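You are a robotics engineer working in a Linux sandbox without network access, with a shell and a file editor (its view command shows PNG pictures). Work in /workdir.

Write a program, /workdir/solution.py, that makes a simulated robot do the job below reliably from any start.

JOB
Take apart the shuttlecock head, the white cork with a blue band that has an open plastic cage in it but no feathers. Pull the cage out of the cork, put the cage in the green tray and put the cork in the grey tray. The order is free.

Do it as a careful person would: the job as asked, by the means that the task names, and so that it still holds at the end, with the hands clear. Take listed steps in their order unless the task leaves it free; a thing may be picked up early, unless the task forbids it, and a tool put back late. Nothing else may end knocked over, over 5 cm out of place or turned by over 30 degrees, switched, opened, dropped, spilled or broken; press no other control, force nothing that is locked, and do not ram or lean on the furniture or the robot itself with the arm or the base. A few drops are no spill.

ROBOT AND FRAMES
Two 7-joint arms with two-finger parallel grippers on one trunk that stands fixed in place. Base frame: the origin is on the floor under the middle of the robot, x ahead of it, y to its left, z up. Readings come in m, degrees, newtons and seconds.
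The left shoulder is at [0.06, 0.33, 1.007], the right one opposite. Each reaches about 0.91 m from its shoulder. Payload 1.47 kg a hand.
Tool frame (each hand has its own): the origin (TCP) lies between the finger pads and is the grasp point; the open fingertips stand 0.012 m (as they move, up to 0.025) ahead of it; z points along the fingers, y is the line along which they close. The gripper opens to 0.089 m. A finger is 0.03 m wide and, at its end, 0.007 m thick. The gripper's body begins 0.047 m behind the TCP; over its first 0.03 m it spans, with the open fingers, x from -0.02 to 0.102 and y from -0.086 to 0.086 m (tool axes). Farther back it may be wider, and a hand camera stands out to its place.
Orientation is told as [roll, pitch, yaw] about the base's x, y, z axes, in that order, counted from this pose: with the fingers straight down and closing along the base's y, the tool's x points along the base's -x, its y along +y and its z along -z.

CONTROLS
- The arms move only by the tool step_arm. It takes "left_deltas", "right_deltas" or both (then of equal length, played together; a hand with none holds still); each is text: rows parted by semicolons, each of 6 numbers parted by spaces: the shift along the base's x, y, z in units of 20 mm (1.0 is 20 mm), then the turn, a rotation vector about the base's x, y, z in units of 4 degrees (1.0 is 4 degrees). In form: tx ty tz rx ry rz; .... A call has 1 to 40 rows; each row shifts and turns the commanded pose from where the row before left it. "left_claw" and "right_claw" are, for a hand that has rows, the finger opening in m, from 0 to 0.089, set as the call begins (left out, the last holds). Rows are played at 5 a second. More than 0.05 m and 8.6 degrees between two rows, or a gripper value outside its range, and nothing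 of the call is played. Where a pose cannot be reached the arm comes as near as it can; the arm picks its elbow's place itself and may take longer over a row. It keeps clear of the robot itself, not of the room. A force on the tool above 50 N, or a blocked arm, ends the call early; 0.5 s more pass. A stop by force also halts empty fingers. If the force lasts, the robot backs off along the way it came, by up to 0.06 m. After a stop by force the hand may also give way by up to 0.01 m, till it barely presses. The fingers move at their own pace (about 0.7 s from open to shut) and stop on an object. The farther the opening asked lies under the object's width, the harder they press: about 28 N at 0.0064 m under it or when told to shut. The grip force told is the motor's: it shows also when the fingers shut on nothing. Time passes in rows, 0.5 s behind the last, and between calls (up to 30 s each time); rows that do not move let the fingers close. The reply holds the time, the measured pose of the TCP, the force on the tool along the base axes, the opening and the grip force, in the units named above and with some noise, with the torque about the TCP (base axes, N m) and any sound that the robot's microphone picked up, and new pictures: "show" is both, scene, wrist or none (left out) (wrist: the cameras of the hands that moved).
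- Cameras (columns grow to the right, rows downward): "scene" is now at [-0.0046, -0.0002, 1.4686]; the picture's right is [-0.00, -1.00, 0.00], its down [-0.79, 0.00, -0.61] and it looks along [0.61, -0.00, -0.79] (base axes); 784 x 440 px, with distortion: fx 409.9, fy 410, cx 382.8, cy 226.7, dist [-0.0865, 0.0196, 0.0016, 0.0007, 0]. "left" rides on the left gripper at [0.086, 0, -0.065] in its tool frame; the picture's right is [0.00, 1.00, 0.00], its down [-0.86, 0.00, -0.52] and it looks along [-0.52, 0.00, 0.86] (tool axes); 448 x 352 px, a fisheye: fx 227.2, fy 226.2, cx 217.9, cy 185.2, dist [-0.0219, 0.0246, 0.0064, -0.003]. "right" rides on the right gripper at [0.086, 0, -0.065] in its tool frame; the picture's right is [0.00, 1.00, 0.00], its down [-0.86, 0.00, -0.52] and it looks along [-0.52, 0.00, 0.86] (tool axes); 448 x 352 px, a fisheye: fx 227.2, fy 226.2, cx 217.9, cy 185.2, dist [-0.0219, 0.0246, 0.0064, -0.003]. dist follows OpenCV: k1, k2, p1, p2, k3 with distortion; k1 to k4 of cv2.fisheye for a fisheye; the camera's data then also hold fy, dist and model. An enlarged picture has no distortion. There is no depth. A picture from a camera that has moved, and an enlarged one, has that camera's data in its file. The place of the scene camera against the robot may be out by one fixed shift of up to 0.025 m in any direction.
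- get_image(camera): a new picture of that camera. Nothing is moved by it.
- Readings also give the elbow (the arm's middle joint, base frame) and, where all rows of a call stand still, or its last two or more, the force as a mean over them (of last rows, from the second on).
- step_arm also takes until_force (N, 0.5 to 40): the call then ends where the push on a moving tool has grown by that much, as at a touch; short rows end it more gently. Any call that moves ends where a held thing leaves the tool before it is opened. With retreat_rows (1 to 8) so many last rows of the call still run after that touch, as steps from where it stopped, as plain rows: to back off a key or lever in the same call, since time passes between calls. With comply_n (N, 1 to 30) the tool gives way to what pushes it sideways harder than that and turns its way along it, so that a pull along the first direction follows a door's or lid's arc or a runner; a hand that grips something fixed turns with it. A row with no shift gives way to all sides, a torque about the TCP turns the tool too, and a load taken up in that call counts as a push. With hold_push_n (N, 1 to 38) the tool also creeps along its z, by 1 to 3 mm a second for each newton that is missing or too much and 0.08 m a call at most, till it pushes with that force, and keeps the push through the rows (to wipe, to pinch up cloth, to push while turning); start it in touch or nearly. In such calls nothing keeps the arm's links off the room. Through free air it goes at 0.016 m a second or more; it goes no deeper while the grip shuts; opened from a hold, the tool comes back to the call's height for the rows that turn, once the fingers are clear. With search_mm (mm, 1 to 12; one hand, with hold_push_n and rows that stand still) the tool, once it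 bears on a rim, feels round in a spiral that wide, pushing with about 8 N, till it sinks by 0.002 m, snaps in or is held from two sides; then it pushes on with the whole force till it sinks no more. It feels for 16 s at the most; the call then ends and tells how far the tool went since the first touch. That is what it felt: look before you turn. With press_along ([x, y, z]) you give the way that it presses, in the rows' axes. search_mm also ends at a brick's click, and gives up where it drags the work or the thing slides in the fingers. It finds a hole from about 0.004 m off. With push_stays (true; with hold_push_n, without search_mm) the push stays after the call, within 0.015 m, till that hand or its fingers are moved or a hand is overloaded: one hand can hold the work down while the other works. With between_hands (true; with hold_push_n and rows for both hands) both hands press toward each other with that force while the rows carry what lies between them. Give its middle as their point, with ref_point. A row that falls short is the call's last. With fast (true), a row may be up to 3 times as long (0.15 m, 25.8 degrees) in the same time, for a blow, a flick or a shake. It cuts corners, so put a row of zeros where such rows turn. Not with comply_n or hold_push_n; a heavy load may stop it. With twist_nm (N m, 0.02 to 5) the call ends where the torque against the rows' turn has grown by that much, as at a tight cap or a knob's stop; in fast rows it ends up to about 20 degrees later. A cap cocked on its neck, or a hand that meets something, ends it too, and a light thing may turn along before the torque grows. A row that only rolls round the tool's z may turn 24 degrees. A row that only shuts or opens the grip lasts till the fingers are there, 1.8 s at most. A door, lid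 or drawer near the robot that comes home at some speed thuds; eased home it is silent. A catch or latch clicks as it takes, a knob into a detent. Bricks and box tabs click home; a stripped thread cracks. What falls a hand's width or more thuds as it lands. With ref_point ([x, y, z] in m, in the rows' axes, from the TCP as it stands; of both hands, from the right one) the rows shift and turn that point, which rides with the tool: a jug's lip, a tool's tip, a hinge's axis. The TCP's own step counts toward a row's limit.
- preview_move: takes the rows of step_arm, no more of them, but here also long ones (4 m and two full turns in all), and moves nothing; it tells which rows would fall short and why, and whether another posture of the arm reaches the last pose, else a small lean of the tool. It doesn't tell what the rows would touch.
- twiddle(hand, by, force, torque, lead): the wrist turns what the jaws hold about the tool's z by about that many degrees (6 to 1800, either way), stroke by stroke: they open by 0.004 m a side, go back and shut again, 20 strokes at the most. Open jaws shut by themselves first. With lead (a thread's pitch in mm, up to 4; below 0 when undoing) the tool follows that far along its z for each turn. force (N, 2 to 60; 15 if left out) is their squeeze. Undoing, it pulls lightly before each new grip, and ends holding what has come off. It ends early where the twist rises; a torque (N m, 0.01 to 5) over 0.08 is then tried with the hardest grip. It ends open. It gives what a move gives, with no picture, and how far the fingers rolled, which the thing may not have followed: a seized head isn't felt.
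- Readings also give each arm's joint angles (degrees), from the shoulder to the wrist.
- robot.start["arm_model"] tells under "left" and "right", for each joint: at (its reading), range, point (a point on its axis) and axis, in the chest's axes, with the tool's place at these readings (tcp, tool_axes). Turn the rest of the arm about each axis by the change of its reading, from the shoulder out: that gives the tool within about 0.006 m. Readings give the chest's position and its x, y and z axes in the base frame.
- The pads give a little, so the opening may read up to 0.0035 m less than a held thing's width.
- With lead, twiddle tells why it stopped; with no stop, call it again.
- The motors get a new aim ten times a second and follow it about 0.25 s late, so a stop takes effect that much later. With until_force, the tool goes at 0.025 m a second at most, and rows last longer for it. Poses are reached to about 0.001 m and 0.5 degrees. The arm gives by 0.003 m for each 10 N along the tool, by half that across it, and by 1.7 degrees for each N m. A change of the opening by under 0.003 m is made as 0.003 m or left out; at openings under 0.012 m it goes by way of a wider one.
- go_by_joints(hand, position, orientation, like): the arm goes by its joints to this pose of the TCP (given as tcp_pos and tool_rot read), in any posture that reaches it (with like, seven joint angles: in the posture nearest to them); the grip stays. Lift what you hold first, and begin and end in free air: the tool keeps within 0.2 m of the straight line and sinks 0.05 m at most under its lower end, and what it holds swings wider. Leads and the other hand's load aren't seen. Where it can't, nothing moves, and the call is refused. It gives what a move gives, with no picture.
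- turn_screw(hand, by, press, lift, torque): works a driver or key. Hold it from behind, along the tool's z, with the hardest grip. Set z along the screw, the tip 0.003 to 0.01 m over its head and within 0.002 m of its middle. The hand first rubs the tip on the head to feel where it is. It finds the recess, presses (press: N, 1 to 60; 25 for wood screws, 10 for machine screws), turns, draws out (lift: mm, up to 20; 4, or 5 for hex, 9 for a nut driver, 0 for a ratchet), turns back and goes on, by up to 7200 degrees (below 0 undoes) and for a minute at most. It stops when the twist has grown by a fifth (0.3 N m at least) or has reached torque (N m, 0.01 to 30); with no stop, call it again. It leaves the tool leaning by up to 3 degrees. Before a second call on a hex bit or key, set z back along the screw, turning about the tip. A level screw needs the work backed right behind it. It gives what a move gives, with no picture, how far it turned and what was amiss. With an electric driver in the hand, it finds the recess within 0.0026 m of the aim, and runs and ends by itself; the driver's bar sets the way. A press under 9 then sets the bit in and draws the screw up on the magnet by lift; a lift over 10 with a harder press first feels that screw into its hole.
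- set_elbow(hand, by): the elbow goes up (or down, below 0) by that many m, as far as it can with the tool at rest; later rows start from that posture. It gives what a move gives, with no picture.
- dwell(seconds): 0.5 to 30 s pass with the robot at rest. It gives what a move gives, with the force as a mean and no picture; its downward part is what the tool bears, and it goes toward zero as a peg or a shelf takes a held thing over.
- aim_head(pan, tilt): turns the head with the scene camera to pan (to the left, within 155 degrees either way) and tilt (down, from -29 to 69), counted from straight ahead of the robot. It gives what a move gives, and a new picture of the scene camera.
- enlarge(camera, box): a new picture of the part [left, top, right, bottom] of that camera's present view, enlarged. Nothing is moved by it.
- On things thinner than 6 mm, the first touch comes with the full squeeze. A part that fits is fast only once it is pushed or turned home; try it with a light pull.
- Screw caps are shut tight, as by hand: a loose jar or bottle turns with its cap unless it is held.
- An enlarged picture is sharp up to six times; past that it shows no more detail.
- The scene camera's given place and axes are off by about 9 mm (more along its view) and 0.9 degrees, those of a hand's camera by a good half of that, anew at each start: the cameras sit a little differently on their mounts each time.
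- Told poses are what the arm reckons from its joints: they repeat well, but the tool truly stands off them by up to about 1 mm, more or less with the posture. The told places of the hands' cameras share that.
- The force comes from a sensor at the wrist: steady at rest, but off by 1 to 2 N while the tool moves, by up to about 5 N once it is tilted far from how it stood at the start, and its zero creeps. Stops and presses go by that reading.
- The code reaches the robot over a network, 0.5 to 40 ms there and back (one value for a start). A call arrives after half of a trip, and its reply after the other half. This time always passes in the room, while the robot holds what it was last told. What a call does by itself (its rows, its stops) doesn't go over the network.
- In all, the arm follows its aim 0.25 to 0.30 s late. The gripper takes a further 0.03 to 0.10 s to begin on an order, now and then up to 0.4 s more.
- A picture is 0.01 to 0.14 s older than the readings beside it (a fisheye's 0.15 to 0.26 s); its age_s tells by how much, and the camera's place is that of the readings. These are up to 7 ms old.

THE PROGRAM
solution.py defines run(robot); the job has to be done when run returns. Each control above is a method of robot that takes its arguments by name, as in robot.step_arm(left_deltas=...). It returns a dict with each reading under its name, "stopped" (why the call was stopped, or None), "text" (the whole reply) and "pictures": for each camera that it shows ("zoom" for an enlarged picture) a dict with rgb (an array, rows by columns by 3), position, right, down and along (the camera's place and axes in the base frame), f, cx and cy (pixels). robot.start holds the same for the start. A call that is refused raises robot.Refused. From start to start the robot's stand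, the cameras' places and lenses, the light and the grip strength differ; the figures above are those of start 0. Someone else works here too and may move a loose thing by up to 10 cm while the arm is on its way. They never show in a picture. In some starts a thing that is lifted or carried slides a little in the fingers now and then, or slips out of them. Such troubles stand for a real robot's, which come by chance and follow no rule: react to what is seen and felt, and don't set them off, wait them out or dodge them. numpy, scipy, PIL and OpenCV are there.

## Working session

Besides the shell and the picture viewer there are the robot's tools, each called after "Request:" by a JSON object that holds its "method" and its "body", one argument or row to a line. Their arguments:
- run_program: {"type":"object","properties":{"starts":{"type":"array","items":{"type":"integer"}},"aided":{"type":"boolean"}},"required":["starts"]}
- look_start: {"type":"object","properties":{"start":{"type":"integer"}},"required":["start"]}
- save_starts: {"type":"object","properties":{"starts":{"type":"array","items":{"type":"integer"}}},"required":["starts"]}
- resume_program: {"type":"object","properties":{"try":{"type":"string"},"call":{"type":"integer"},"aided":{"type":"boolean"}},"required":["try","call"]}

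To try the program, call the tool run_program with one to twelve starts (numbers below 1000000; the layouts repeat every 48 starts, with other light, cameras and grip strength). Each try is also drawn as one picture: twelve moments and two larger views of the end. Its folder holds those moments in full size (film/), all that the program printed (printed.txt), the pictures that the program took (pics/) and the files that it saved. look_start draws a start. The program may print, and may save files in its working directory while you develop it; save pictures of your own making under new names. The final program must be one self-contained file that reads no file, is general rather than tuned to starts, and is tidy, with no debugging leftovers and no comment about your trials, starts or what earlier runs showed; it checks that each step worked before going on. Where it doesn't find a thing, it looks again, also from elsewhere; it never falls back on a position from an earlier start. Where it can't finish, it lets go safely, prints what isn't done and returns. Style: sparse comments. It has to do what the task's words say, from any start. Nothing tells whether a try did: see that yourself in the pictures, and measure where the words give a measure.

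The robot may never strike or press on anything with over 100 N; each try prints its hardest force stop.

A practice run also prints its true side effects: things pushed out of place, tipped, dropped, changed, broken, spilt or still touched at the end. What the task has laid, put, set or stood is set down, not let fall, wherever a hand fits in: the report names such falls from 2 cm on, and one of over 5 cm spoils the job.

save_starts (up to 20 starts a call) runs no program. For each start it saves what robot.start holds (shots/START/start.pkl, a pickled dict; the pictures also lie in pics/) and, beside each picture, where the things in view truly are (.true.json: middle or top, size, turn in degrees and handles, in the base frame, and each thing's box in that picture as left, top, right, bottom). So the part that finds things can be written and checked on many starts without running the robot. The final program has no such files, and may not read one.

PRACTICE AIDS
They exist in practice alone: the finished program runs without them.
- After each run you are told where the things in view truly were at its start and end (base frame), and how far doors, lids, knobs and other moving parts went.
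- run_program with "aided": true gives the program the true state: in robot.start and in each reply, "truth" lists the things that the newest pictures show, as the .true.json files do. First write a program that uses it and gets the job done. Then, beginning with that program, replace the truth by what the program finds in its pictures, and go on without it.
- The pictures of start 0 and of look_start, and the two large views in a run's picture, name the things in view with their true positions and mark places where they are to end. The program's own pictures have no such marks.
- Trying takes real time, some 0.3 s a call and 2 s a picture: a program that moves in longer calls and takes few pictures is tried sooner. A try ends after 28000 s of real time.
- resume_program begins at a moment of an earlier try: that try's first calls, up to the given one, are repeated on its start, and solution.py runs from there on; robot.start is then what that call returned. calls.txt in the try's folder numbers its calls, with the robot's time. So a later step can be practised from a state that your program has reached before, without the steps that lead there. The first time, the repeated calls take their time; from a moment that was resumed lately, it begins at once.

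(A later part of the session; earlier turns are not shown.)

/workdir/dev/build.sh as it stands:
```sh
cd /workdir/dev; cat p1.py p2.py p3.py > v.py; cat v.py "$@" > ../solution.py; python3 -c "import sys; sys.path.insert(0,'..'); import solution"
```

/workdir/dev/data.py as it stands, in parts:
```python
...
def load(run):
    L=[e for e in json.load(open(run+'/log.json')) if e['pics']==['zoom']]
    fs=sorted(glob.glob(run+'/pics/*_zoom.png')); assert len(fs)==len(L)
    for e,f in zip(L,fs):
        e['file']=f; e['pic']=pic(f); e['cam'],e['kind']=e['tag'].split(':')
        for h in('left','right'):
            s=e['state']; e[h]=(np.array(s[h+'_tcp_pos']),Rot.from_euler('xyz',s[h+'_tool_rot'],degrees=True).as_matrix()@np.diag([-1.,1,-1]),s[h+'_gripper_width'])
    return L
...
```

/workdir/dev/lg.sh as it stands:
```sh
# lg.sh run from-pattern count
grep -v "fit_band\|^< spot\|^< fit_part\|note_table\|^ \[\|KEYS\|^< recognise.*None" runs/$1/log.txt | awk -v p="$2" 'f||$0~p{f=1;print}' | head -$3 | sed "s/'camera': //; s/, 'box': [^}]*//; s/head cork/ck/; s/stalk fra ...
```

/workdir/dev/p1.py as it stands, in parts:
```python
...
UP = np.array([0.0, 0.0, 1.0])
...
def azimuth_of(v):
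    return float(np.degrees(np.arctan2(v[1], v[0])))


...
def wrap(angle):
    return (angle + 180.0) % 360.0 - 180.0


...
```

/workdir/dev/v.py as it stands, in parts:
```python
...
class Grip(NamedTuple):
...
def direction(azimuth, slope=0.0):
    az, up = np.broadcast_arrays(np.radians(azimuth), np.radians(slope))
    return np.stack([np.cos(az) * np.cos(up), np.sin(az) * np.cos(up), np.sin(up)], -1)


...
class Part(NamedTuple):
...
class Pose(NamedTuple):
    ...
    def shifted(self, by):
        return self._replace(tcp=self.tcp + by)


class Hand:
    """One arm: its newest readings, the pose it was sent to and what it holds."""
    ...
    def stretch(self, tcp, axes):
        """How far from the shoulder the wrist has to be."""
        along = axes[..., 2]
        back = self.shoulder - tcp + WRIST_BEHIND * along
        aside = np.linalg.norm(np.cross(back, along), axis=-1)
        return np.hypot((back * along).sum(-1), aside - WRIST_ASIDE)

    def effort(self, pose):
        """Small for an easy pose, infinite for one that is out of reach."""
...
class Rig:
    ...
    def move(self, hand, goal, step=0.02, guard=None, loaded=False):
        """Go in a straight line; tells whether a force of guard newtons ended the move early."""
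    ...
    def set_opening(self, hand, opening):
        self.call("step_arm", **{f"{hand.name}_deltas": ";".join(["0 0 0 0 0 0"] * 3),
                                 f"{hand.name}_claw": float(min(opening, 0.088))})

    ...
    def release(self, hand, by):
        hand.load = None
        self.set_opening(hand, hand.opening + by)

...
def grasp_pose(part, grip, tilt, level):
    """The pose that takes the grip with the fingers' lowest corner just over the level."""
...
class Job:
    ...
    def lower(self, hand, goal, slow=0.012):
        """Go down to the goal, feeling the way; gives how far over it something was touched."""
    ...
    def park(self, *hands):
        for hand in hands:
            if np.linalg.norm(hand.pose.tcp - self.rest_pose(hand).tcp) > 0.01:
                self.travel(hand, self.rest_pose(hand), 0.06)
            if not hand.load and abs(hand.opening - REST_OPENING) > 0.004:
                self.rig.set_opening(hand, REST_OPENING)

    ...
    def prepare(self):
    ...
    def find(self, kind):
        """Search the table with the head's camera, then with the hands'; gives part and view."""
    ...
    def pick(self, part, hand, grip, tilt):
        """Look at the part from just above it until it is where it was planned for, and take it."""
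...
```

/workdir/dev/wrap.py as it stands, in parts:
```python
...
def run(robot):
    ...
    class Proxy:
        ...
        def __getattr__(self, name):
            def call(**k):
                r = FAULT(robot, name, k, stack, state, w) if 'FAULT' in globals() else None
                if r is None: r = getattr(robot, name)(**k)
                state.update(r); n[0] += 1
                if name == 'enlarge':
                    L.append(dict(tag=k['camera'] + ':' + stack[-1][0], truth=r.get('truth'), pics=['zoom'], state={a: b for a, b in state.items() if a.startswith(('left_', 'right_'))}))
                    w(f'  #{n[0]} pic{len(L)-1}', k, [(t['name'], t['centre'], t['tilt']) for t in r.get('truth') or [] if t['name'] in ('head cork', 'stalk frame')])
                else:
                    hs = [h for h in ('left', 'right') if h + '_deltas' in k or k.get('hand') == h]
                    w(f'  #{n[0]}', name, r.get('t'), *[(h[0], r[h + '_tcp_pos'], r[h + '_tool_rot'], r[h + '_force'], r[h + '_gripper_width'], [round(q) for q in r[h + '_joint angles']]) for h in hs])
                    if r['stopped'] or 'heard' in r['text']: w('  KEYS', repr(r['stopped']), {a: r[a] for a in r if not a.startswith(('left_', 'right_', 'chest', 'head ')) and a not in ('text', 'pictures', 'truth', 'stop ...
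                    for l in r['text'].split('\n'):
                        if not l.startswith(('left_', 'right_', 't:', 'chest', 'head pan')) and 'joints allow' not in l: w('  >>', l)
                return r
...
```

```bash
cd /workdir && sh dev/lg.sh 010_start103 FAULT 200 | grep -v "SETBACK in [tf]" | awk '/FAULT/{n++} n>=2' | head -36; echo; echo == 101;  sh dev/lg.sh 010_start101 FAULT 200 | grep -v "SETBACK in [tf]\|scene" | head -50
```

```text
** FAULT drop head left ['take_head' 'fetch' 'lay_down' 'travel'] [0.8428 0.0116 0.8185]
  #45 s 84.9 ('l' [0.8428 0.0116 0.8185] [-0.4 55.7 148.8] [-1.5 0.7 0.7] 0.0 [22 69 8 56 59 1 -69])
! SETBACK in lay_down the head slipped out of the fingers
> take_head .
> find . head
  #46 pic17 {'scene'} [('ck' [0.847 0.004 0.763] 82) ('cg' [0.861 0.026 0.767] 82) ('stalk frame' [0.675 0.225 0.774] 180)]
  #47 s 86.5 ('l' [0.843 0.0116 0.8367] [0.4 55.9 149.4] [-1.0 0.6 0.2] 0.0 [22 66 7 57 59 2 -68])
  #48 s 91.1 ('l' [0.6 0.4511 0.9574] [0.2 40.3 170.3] [-0.5 0.5 -0.2] 0.0 [-25 0 12 131 55 18 -72])
  #49 s 92.7 ('l' [0.6003 0.451 0.9575] [0.2 39.9 170.2] [-0.8 0.3 -0.2] 0.0552 [-25 0 12 131 54 18 -70])
  #50 pic18 {'scene'} [('ck' [0.847 0.004 0.763] 82) ('cg' [0.861 0.026 0.767] 82)]
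  #51 pic19 {'scene'} [('ck' [0.847 0.004 0.763] 82) ('cg' [0.861 0.026 0.767] 82)]
  #52 pic20 {'scene'} [('ck' [0.847 0.004 0.763] 82) ('cg' [0.861 0.026 0.767] 82)]
< recognise . . head [0.8493 0.0119 0.7686] 0.0400 => (head [0.8469 0.0026 0.7635] [0.5522 0.8189 0.1564])
< find . head => ((head [0.8469 0.0026 0.7635] [0.5522 0.8189 0.1564]) .)
> fetch . (head [0.8469 0.0026 0.7635] [0.5522 0.8189 0.1564]) arr(507 3) .
< best_grasp . (head [0.8469 0.0026 0.7635] [0.5522 0.8189 0.1564]) arr(507 3) . => (left (-90 0.0160 0.0580 0) 56)
> pick . (head [0.8469 0.0026 0.7635] [0.5522 0.8189 0.1564]) left (-90 0.0160 0.0580 0) 56
  #53 s 98.8 ('l' [0.8487 0.0225 0.8276] [0.5 55.8 146.5] [-1.2 0.9 0.2] 0.0552 [18 68 11 56 58 4 -73])
  #54 s 100.1 ('l' [0.8486 0.0224 0.8277] [0.5 55.8 146.5] [-1.3 0.8 0.2] 0.08 [18 68 11 56 58 4 -73])
  #55 pic21 {'left'} [('ck' [0.847 0.004 0.763] 82) ('cg' [0.861 0.026 0.767] 82) ('stalk frame' [0.675 0.225 0.774] 180)]
< recognise . . head [0.8494 0.0064 0.7643] 0.0400 0.0060 => (head [0.8491 0.0056 0.7637] [0.5287 0.8343 0.1564])
  #56 s 101.9 ('l' [0.8499 0.0253 0.8228] [0.5 55.8 148.0] [-1.3 0.8 0.4] 0.08 [19 69 11 55 58 3 -72])
  #57 s 103.1 ('l' [0.8499 0.0239 0.8225] [0.1 56.3 147.6] [-1.7 1.0 0.3] 0.08 [18 69 12 55 58 2 -73])
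  #58 s 105.9 ('l' [0.8499 0.0247 0.7894] [0.1 56.2 147.6] [-1.6 0.8 0.6] 0.08 [17 74 15 51 58 1 -76])
  #59 s 108.6 ('l' [0.8499 0.0243 0.7778] [0.1 56.3 147.6] [-1.4 0.7 0.5] 0.08 [17 76 16 50 58 1 -77])
  #60 s 114.6 ('l' [0.8499 0.0242 0.7782] [0.1 56.3 147.6] [-1.2 0.8 0.4] 0.0573 [17 76 16 50 58 1 -77])
> lay_down . left -30
  #61 s 116.8 ('l' [0.85 0.0236 0.8207] [0.0 56.3 147.5] [-1.2 0.7 0.4] 0.0573 [18 69 12 55 57 2 -72])
  #62 s 119.8 ('l' [0.7064 -0.0098 0.8206] [-0.3 56.3 149.9] [-1.3 0.7 0.3] 0.0573 [-8 72 65 94 42 -42 -89])
  #63 s 122.3 ('l' [0.7062 -0.0099 0.7917] [-0.4 56.3 149.9] [-1.1 0.8 0.4] 0.0573 [-8 75 64 93 37 -43 -87])
  #64 s 125.1 ('l' [0.7064 -0.0098 0.7796] [-0.3 56.3 149.9] [-1.3 1.3 0.7] 0.0568 [-8 78 64 93 35 -43 -87])
  #65 s 126.5 ('l' [0.7064 -0.0098 0.7796] [-0.3 56.3 149.9] [-1.4 1.3 0.7] 0.0768 [-8 78 64 93 35 -43 -87])
  #66 s 128.8 ('l' [0.7064 -0.0098 0.8294] [-0.3 56.3 149.9] [-1.2 0.9 0.2] 0.0768 [-8 70 66 94 44 -42 -90])
  #67 s 130.0 ('l' [0.7062 -0.0101 0.8323] [-0.3 56.3 149.9] [-1.1 1.0 0.2] 0.0768 [-8 70 66 94 44 -42 -90])
  #68 s 134.4 ('l' [0.6006 0.4505 0.9566] [-0.2 40.1 170.0] [-0.7 0.3 0.3] 0.0768 [-79 52 94 108 111 -44 -154])
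  #69 s 135.8 ('l' [0.6007 0.4505 0.9567] [-0.2 40.1 170.0] [-0.7 -0.3 0.1] 0.0547 [-79 52 94 108 111 -44 -154])

== 101
** FAULT drop head right ['pull_apart' 'travel'] [0.669 -0.072 0.8178]
  #29 s 47.4 ('r' [0.669 -0.072 0.8178] [0.3 61.8 -90.1] [0.2 -0.4 -0.1] 0.0 [-15 53 30 88 52 52 -123])
! SETBACK in pull_apart the head slipped out of the fingers
> take_head .
> find . head
< recognise . . head [ 0.6693 -0.0591  0.7846] 0.1000 => (head [ 0.6678 -0.0406  0.7615] [-0.0199  0.9875  0.1564])
< find . head => ((head [ 0.6678 -0.0406  0.7615] [-0.0199  0.9875  0.1564]) .)
> fetch . (head [ 0.6678 -0.0406  0.7615] [-0.0199  0.9875  0.1564]) arr(3834 3) .
< best_grasp . (head [ 0.6678 -0.0406  0.7615] [-0.0199  0.9875  0.1564]) arr(3834 3) . => (left (-90 0.0160 0.0580 0) 40)
> pick . (head [ 0.6678 -0.0406  0.7615] [-0.0199  0.9875  0.1564]) left (-90 0.0160 0.0580 0) 40
  #31 s 50.1 ('r' [0.6691 -0.0721 0.833] [0.3 61.8 -90.1] [0.3 -0.4 0.1] 0.0 [-15 51 30 88 52 52 -121])
  #32 s 53.9 ('r' [0.6005 -0.4498 0.9561] [0.0 40.2 -170.0] [-0.5 0.3 0.6] 0.0 [-34 0 21 131 55 18 -71])
  #33 s 55.4 ('r' [0.6005 -0.4497 0.9561] [0.0 40.1 -170.0] [-0.4 0.1 0.6] 0.0552 [-34 0 21 131 55 18 -71])
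  #34 s 59.7 ('l' [0.6648 -0.0262 0.8257] [0.2 39.8 -179.0] [2.5 1.3 0.5] 0.0547 [76 56 -49 98 36 13 21])
  #35 s 61.2 ('l' [0.6648 -0.0261 0.8256] [0.2 39.8 -179.0] [2.3 1.3 0.6] 0.08 [76 56 -49 98 36 13 21])
  #36 pic13 {'left'} [('ck' [0.669 -0.044 0.763] 82) ('cg' [0.668 -0.018 0.767] 82) ('stalk frame' [0.625 0.175 0.774] 180)]
< recognise . . head [ 0.6677 -0.0361  0.7623] 0.0400 0.0060 => (head [ 0.6691 -0.0425  0.7648] [0.0008 0.9877 0.1564])
  #37 s 63.0 ('l' [0.6663 -0.0273 0.8218] [0.2 39.8 -180.0] [2.4 1.2 0.6] 0.08 [75 56 -48 98 36 12 20])
  #38 s 64.2 ('l' [0.6672 -0.0266 0.8231] [0.2 40.4 -180.0] [2.5 1.1 0.6] 0.08 [75 56 -48 98 36 11 20])
  #39 s 66.9 ('l' [0.6672 -0.0272 0.7895] [0.2 40.4 -180.0] [2.4 1.1 0.6] 0.08 [73 59 -44 97 37 8 20])
  #40 s 69.6 ('l' [0.6667 -0.0267 0.778] [0.2 40.3 -180.0] [2.5 1.2 0.7] 0.08 [72 60 -43 97 37 7 20])
  #41 s 70.5 ('l' [0.6666 -0.0269 0.7788] [0.2 40.4 180.0] [2.6 0.6 2.4] 0.0573 [73 60 -44 97 37 7 20])
  >> stops so far: 1 the hardest at 50 N
  >> stopped in row 1 (left hand): the force on the tool passed its limit at 50 N (the readings are from after the stop); the commanded pose is now the measured one
> lay_down . left -30
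  #42 s 72.5 ('l' [0.6669 -0.0261 0.818] [0.1 40.3 180.0] [2.3 1.2 0.4] 0.0579 [75 56 -47 98 35 11 20])
  >> stops so far: 1 the hardest at 50 N
  #43 s 74.4 ('l' [0.6616 -0.0615 0.8187] [0.2 40.6 150.0] [2.4 1.7 1.0] 0.0579 [41 43 -6 100 25 -4 -17])
  >> stops so far: 1 the hardest at 50 N
  #44 s 76.5 ('l' [0.6622 -0.0618 0.7993] [0.1 40.5 149.9] [2.1 1.4 1.5] 0.0579 [40 45 -4 100 25 -6 -17])
  >> stops so far: 1 the hardest at 50 N
  >> stopped in row 8 (left hand): the force on the tool changed by as much as was asked; the commanded pose now lies on the row's line as far along as the tool got
  #45 s 78.1 ('l' [0.662 -0.0619 0.799] [0.1 40.7 150.0] [2.1 1.7 1.1] 0.0 [40 45 -4 100 25 -6 -17])
  >> stops so far: 1 the hardest at 50 N
! SETBACK in lower the head slipped out of the fingers
! SETBACK in lay_down the head slipped out of the fingers
> take_head .
> find . head
  #47 s 80.0 ('l' [0.6614 -0.0611 0.8374] [0.1 40.7 150.0] [2.1 1.7 1.2] 0.0 [42 40 -7 101 25 -2 -16])
  >> stops so far: 1 the hardest at 50 N
  #48 s 84.6 ('l' [0.6002 0.45 0.9569] [-0.2 39.9 169.9] [2.3 1.4 0.6] 0.0 [-62 0 49 132 53 17 -70])
  >> stops so far: 1 the hardest at 50 N
  #49 s 86.1 ('l' [0.6002 0.4498 0.9569] [-0.2 39.9 169.9] [2.1 1.3 0.7] 0.0544 [-62 0 49 132 53 17 -70])
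  >> stops so far: 1 the hardest at 50 N
< recognise . . head [ 0.6619 -0.0274  0.7675] 0.0400 => (head [ 0.6642 -0.0339  0.7624] [0.0937 0.9832 0.1564])
< find . head => ((head [ 0.6642 -0.0339  0.7624] [0.0937 0.9832 0.1564]) .)
> pick . (head [ 0.6642 -0.0339  0.7624] [0.0937 0.9832 0.1564]) right (0 -0.0014 0.0260 0.5000) 45
  #53 s 91.0 ('r' [0.663 -0.0422 0.83] [0.0 45.0 -95.5] [0.1 -0.4 0.2] 0.0552 [-7 44 29 94 39 38 -102])
  >> stops so far: 1 the hardest at 50 N
  #54 s 92.3 ('r' [0.663 -0.0421 0.8301] [0.0 45.0 -95.5] [0.0 -0.5 0.2] 0.048 [-7 44 29 94 39 38 -102])
```

```bash
cd /workdir/dev && for r in ../runs/009_*; do awk '/> lay_down/{print FILENAME, p2, p1} {p2=p1; p1=$3}' $r/log.txt; done; python3 - <<'E'
from v import *
import pickle
d=pickle.load(open('/workdir/shots/0/start.pkl','rb'))
H={n:Hand(n,d) for n in('left','right')}
np.set_printoptions(precision=3,suppress=True,linewidth=170)
for xy in [(0.773,-0.039),(0.723,.011),(0.773,.011),(.773,.061),(.823,.011),(.87,.011),(.9,.05)]:
    p=Part('head',np.array([*xy,.763]),direction(84,9))
    print(xy)
    for t in (45,56,65):
        print('  t',t,'right cork',np.array([H['right'].stretch(*(lambda q:(q.tcp,q.axes))(grasp_pose(p,Grip(-a,0,.026,0),t,.75))) for a in (0,10,20,30,40,60)]),
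          'left ring',np.array([H['left'].stretch(*(lambda q:(q.tcp,q.axes))(grasp_pose(p,Grip(180+a,0.043,.039,0),t,.75))) for a in (0,20,30,40,60)]))
E
```

```text
../runs/009_start104/log.txt 41.8 47.8
../runs/009_start105/log.txt 41.9 47.9
../runs/009_start108/log.txt 42.3 48.2
../runs/009_start109/log.txt 41.1 47.1
../runs/009_start110/log.txt 42.4 48.4
../runs/009_start113/log.txt 42.2 48.2
../runs/009_start114/log.txt 41.9 47.8
../runs/009_start115/log.txt 42.0 47.9
(0.773, -0.039)
  t 45 right cork [0.631 0.605 0.583 0.566 0.554 0.545] left ring [0.677 0.622 0.601 0.584 0.566]
  t 56 right cork [0.627 0.596 0.57  0.55  0.539 0.533] left ring [0.678 0.613 0.587 0.568 0.552]
  t 65 right cork [0.628 0.593 0.564 0.544 0.533 0.535] left ring [0.683 0.61  0.582 0.561 0.549]
(0.723, 0.011)
  t 45 right cork [0.593 0.569 0.55  0.535 0.526 0.521] left ring [0.619 0.563 0.54  0.522 0.502]
  t 56 right cork [0.587 0.558 0.535 0.52  0.512 0.51 ] left ring [0.623 0.555 0.528 0.508 0.489]
  t 65 right cork [0.586 0.554 0.529 0.513 0.507 0.511] left ring [0.629 0.554 0.524 0.502 0.486]
(0.773, 0.011)
  t 45 right cork [0.642 0.617 0.596 0.581 0.571 0.565] left ring [0.669 0.612 0.588 0.57  0.549]
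  t 56 right cork [0.635 0.606 0.582 0.565 0.556 0.552] left ring [0.672 0.604 0.576 0.555 0.534]
  t 65 right cork [0.635 0.602 0.576 0.558 0.55  0.553] left ring [0.678 0.602 0.572 0.549 0.53 ]
(0.773, 0.061)
  t 45 right cork [0.656 0.632 0.614 0.6   0.592 0.588] left ring [0.664 0.605 0.58  0.56  0.535]
  t 56 right cork [0.647 0.62  0.598 0.584 0.577 0.575] left ring [0.67  0.599 0.57  0.546 0.52 ]
  t 65 right cork [0.645 0.615 0.591 0.577 0.572 0.574] left ring [0.677 0.599 0.566 0.54  0.515]
(0.823, 0.011)
  t 45 right cork [0.69  0.665 0.644 0.628 0.617 0.61 ] left ring [0.718 0.661 0.637 0.618 0.595]
  t 56 right cork [0.684 0.654 0.629 0.612 0.601 0.596] left ring [0.722 0.653 0.625 0.603 0.58 ]
  t 65 right cork [0.683 0.65  0.623 0.604 0.595 0.596] left ring [0.727 0.651 0.62  0.596 0.575]
(0.87, 0.011)
  t 45 right cork [0.736 0.71  0.689 0.672 0.661 0.652] left ring [0.765 0.707 0.683 0.664 0.64 ]
  t 56 right cork [0.729 0.699 0.674 0.656 0.644 0.638] left ring [0.768 0.699 0.671 0.648 0.624]
  t 65 right cork [0.729 0.695 0.667 0.648 0.637 0.637] left ring [0.774 0.697 0.666 0.641 0.618]
(0.9, 0.05)
  t 45 right cork [0.774 0.749 0.728 0.713 0.702 0.695] left ring [0.791 0.732 0.707 0.686 0.659]
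  t 56 right cork [0.766 0.737 0.713 0.696 0.685 0.68 ] left ring [0.796 0.725 0.695 0.671 0.643]
  t 65 right cork [0.765 0.732 0.706 0.688 0.678 0.678] left ring [0.803 0.724 0.691 0.664 0.636]
```

```bash
cd /workdir/dev && cat > t3.py <<'E'


def _run(robot):
    job = Job(robot); job.prepare(); rig = job.rig
    R, Lh = rig.hands
    def state(hand, tag):
        r = robot.get_image(camera=hand.name)
        T = [t for t in r['truth'] if t['name'] == 'head cork'][0]
        C = min((t for t in r['truth'] if t['name'] == 'stalk frame'), key=lambda t: np.linalg.norm(np.subtract(t['centre'], T['centre'])))
        a = np.subtract(C['centre'], T['centre'])
        return f"{tag} t{r['t']} w{hand.opening} rel{wrap(azimuth_of(a) - hand.pose.azimuth):.0f} sl{90 - T['tilt']}"
    for hand, grip, tilt in [(R, Grip(-10, -0.0014, .028, 0), 45), (R, Grip(-20, -0.0014, .029, 0), 56), (R, Grip(-20, -0.0014, .029, 0), 45), (R, Grip(-30, 0, .031, 0), 56), (R, Grip(-40, 0, .032, 0), 56),
                             (Lh, Grip(200, .043, .039, 0), 48), (Lh, Grip(215, .043, .036, 0), 56), (R, Grip(-65, .019, .062, 0), 56), (Lh, Grip(245, .019, .062, 0), 48)]:
        try:
            head, _ = job.find('head')
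            pose = grasp_pose(head, grip, tilt, job.table)
            if not np.isfinite(hand.effort(pose)): print('skip', grip); continue
            job.pick(head, hand, grip, tilt)
        except Setback as e:
            print(grip.turn, e); job.park(hand); continue
        p = hand.pose
        s = [state(hand, 'grip')]
        rig.move(hand, p.shifted(0.04 * UP), 0.008); rig.call('dwell', seconds=4); s.append(state(hand, 'up'))
        s.append(str(job.lower(hand, p)))
        rig.release(hand, 0.004); rig.set_opening(hand, 0); s.append(state(hand, 'regrip'))
        rig.release(hand, 0.02)
        print(hand.name, grip.turn, tilt, '|'.join(s))
        job.park(hand)
E
sh build.sh wrap.py t3.py
```

```text
(no output)
```

Request:
{"method": "run_program", "body": {
  "starts": [102,112],
  "aided": true
}}

```text
start 102: the program crashed; ended at 42 s after 28 calls; force stops 0; side effects: head is still touched; picture: runs/011_start102/film.png
truly, at the start (base frame, m): head cork middle [0.723, 0.011, 0.763], turned 84.0 degrees; stalk frame middle [0.726, 0.037, 0.766], turned 84.0 degrees; frames tray middle [0.57, 0.18, 0.767], turned -90.0 degrees; corks tray middle [0.59, -0.2, 0.765], turned -90.0 degrees; blue-banded cork middle [0.572, -0.161, 0.765], turned 70.0 degrees; blue-banded cork middle [0.599, -0.229, 0.765], turned -40.0 degrees; blue-banded cork middle [0.603, -0.196, 0.765], turned -55.0 degrees; blue-banded cork middle [0.607, -0.163, 0.765], turned -70.0 degrees; stalk frame middle [0.575, 0.225, 0.774], turned -90.0 degrees; clear tape roll middle [0.727, -0.152, 0.757], turned -90.0 degrees
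truly, at the end (base frame, m): head cork middle [0.725, 0.012, 0.763], turned 94.0 degrees; stalk frame middle [0.731, 0.038, 0.767], turned 94.0 degrees; frames tray middle [0.57, 0.18, 0.767], turned -90.0 degrees; corks tray middle [0.59, -0.2, 0.765], turned -90.0 degrees; black-banded cork middle [0.804, -0.049, 0.762], turned -31.0 degrees; cork band middle [0.811, -0.054, 0.764], turned -31.0 degrees; bare cork middle [0.794, -0.105, 0.763], turned -90.0 degrees; clear tape roll middle [0.727, -0.152, 0.757], turned -90.0 degrees; feather middle [0.628, 0.423, 0.759], turned 120.0 degrees; feather middle [0.629, 0.433, 0.758], turned 122.0 degrees; feather middle [0.607, 0.4, 0.762], turned 153.0 degrees; feather middle [0.633, 0.426, 0.755], turned 176.0 degrees; feather middle [0.619, 0.382, 0.767], turned 157.0 degrees; feather middle [0.634, 0.393, 0.764], turned -154.0 degrees; blue-banded cork middle [0.607, -0.163, 0.765], turned -70.0 degrees; feather middle [0.625, 0.404, 0.761], turned 178.0 degrees
Traceback (most recent call last):
  File "solution.py", line 1302, in run
    try: _run(Proxy())
         ~~~~^^^^^^^^^
  File "solution.py", line 1326, in _run
    s = [state(hand, 'grip')]
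         ~~~~~^^^^^^^^^^^^^^
  File "solution.py", line 1315, in state
    return f"{tag} t{r['t']} w{hand.opening} rel{wrap(azimuth_of(a) - hand.pose.azimuth):.0f} sl{90 - T['tilt']}"
                     ~^^^^^
KeyError: 't'

start 112: the program crashed; ended at 43 s after 29 calls; force stops 0; side effects: head is still touched; picture: runs/011_start112/film.png
truly, at the start (base frame, m): head cork middle [0.723, 0.011, 0.763], turned 84.0 degrees; stalk frame middle [0.726, 0.037, 0.766], turned 84.0 degrees; frames tray middle [0.57, 0.18, 0.767], turned -90.0 degrees; corks tray middle [0.59, -0.2, 0.765], turned -90.0 degrees; stalk frame middle [0.575, 0.225, 0.774], turned -90.0 degrees; feather middle [0.616, 0.33, 0.761], turned -140.0 degrees; feather middle [0.59, 0.375, 0.761], turned -122.0 degrees; feather middle [0.609, 0.333, 0.752], turned -170.0 degrees; feather middle [0.626, 0.331, 0.762], turned -145.0 degrees; feather middle [0.612, 0.35, 0.752], turned -172.0 degrees; feather middle [0.619, 0.364, 0.768], turned 175.0 degrees; feather middle [0.597, 0.377, 0.753], turned -168.0 degrees; feather middle [0.627, 0.349, 0.76], turned 165.0 degrees; feather middle [0.623, 0.355, 0.762], turned 126.0 degrees; feather middle [0.619, 0.382, 0.767], turned 157.0 degrees; feather middle [0.594, 0.396, 0.752], turned -174.0 degrees
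truly, at the end (base frame, m): head cork middle [0.724, 0.014, 0.763], turned 68.0 degrees; stalk frame middle [0.733, 0.038, 0.767], turned 68.0 degrees; frames tray middle [0.57, 0.18, 0.767], turned -90.0 degrees; corks tray middle [0.59, -0.2, 0.765], turned -90.0 degrees; black-banded cork middle [0.804, -0.049, 0.762], turned -31.0 degrees; cork band middle [0.811, -0.054, 0.764], turned -31.0 degrees; clear tape roll middle [0.727, -0.151, 0.757], turned -90.0 degrees; feather middle [0.628, 0.424, 0.759], turned 120.0 degrees; feather middle [0.629, 0.433, 0.758], turned 122.0 degrees; blue-banded cork middle [0.607, -0.163, 0.765], turned -70.0 degrees; feather middle [0.606, 0.4, 0.762], turned 153.0 degrees; feather middle [0.619, 0.382, 0.767], turned 157.0 degrees; feather middle [0.634, 0.393, 0.764], turned -154.0 degrees; feather middle [0.633, 0.426, 0.755], turned 176.0 degrees; feather middle [0.625, 0.404, 0.761], turned 178.0 degrees; feather middle [0.633, 0.411, 0.757], turned 142.0 degrees
Traceback (most recent call last):
  File "solution.py", line 1302, in run
    try: _run(Proxy())
         ~~~~^^^^^^^^^
  File "solution.py", line 1326, in _run
    s = [state(hand, 'grip')]
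         ~~~~~^^^^^^^^^^^^^^
  File "solution.py", line 1315, in state
    return f"{tag} t{r['t']} w{hand.opening} rel{wrap(azimuth_of(a) - hand.pose.azimuth):.0f} sl{90 - T['tilt']}"
                     ~^^^^^
KeyError: 't'
```

```bash
cd /workdir/dev && sed -i "s/t{r\['t'\]}/t{rig.readings['t']}/" t3.py && sh build.sh wrap.py t3.py
```

```text
(no output)
```

Request:
{"method": "run_program", "body": {
  "starts": [102],
  "aided": true
}}

```text
start 102: the program ran to its end; ended at 220 s after 128 calls; force stops 0; side effects: none; picture: runs/012_start102/film.png
truly, at the start (base frame, m): head cork middle [0.723, 0.011, 0.763], turned 84.0 degrees; stalk frame middle [0.726, 0.037, 0.766], turned 84.0 degrees; frames tray middle [0.57, 0.18, 0.767], turned -90.0 degrees; corks tray middle [0.59, -0.2, 0.765], turned -90.0 degrees; blue-banded cork middle [0.572, -0.161, 0.765], turned 70.0 degrees; blue-banded cork middle [0.599, -0.229, 0.765], turned -40.0 degrees; blue-banded cork middle [0.603, -0.196, 0.765], turned -55.0 degrees; blue-banded cork middle [0.607, -0.163, 0.765], turned -70.0 degrees; stalk frame middle [0.575, 0.225, 0.774], turned -90.0 degrees; clear tape roll middle [0.727, -0.152, 0.757], turned -90.0 degrees
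truly, at the end (base frame, m): head cork middle [0.745, 0.03, 0.763], turned -72.0 degrees; stalk frame middle [0.771, 0.032, 0.767], turned -72.0 degrees; frames tray middle [0.57, 0.18, 0.767], turned -90.0 degrees; corks tray middle [0.59, -0.2, 0.765], turned -90.0 degrees; feather middle [0.607, 0.4, 0.762], turned 153.0 degrees; feather middle [0.633, 0.426, 0.755], turned 176.0 degrees; feather middle [0.619, 0.382, 0.767], turned 157.0 degrees; feather middle [0.625, 0.404, 0.761], turned 178.0 degrees; feather middle [0.602, 0.441, 0.752], turned 178.0 degrees; feather middle [0.6, 0.425, 0.752], turned 167.0 degrees; feather middle [0.658, 0.441, 0.753], turned 142.0 degrees; feather middle [0.619, 0.364, 0.768], turned 175.0 degrees; feather middle [0.594, 0.396, 0.752], turned -174.0 degrees; feather middle [0.591, 0.375, 0.761], turned -122.0 degrees; feather middle [0.597, 0.376, 0.753], turned -168.0 degrees; feather middle [0.648, 0.362, 0.76], turned -170.0 degrees
right -10 45 grip t42.2 w0.0264 rel5 sl9|up t48.9 w0.0264 rel4 sl9|None|regrip t57.2 w0.0264 rel2 sl9
right -20 56 grip t83.5 w0.028 rel18 sl9|up t90.1 w0.028 rel15 sl9|None|regrip t98.2 w0.028 rel18 sl9
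right -20 45 grip t124.7 w0.0264 rel-1 sl9|up t131.4 w0.0264 rel1 sl9|None|regrip t139.5 w0.0259 rel2 sl9
right -30 56 grip t165.7 w0.0256 rel7 sl9|up t172.4 w0.0256 rel7 sl9|None|regrip t180.5 w0.0256 rel9 sl9
-40 the right hand missed the head
skip Grip(turn=200, at=0.043, width=0.039, cost=0)
skip Grip(turn=215, at=0.043, width=0.036, cost=0)
skip Grip(turn=-65, at=0.019, width=0.062, cost=0)
skip Grip(turn=245, at=0.019, width=0.062, cost=0)
```

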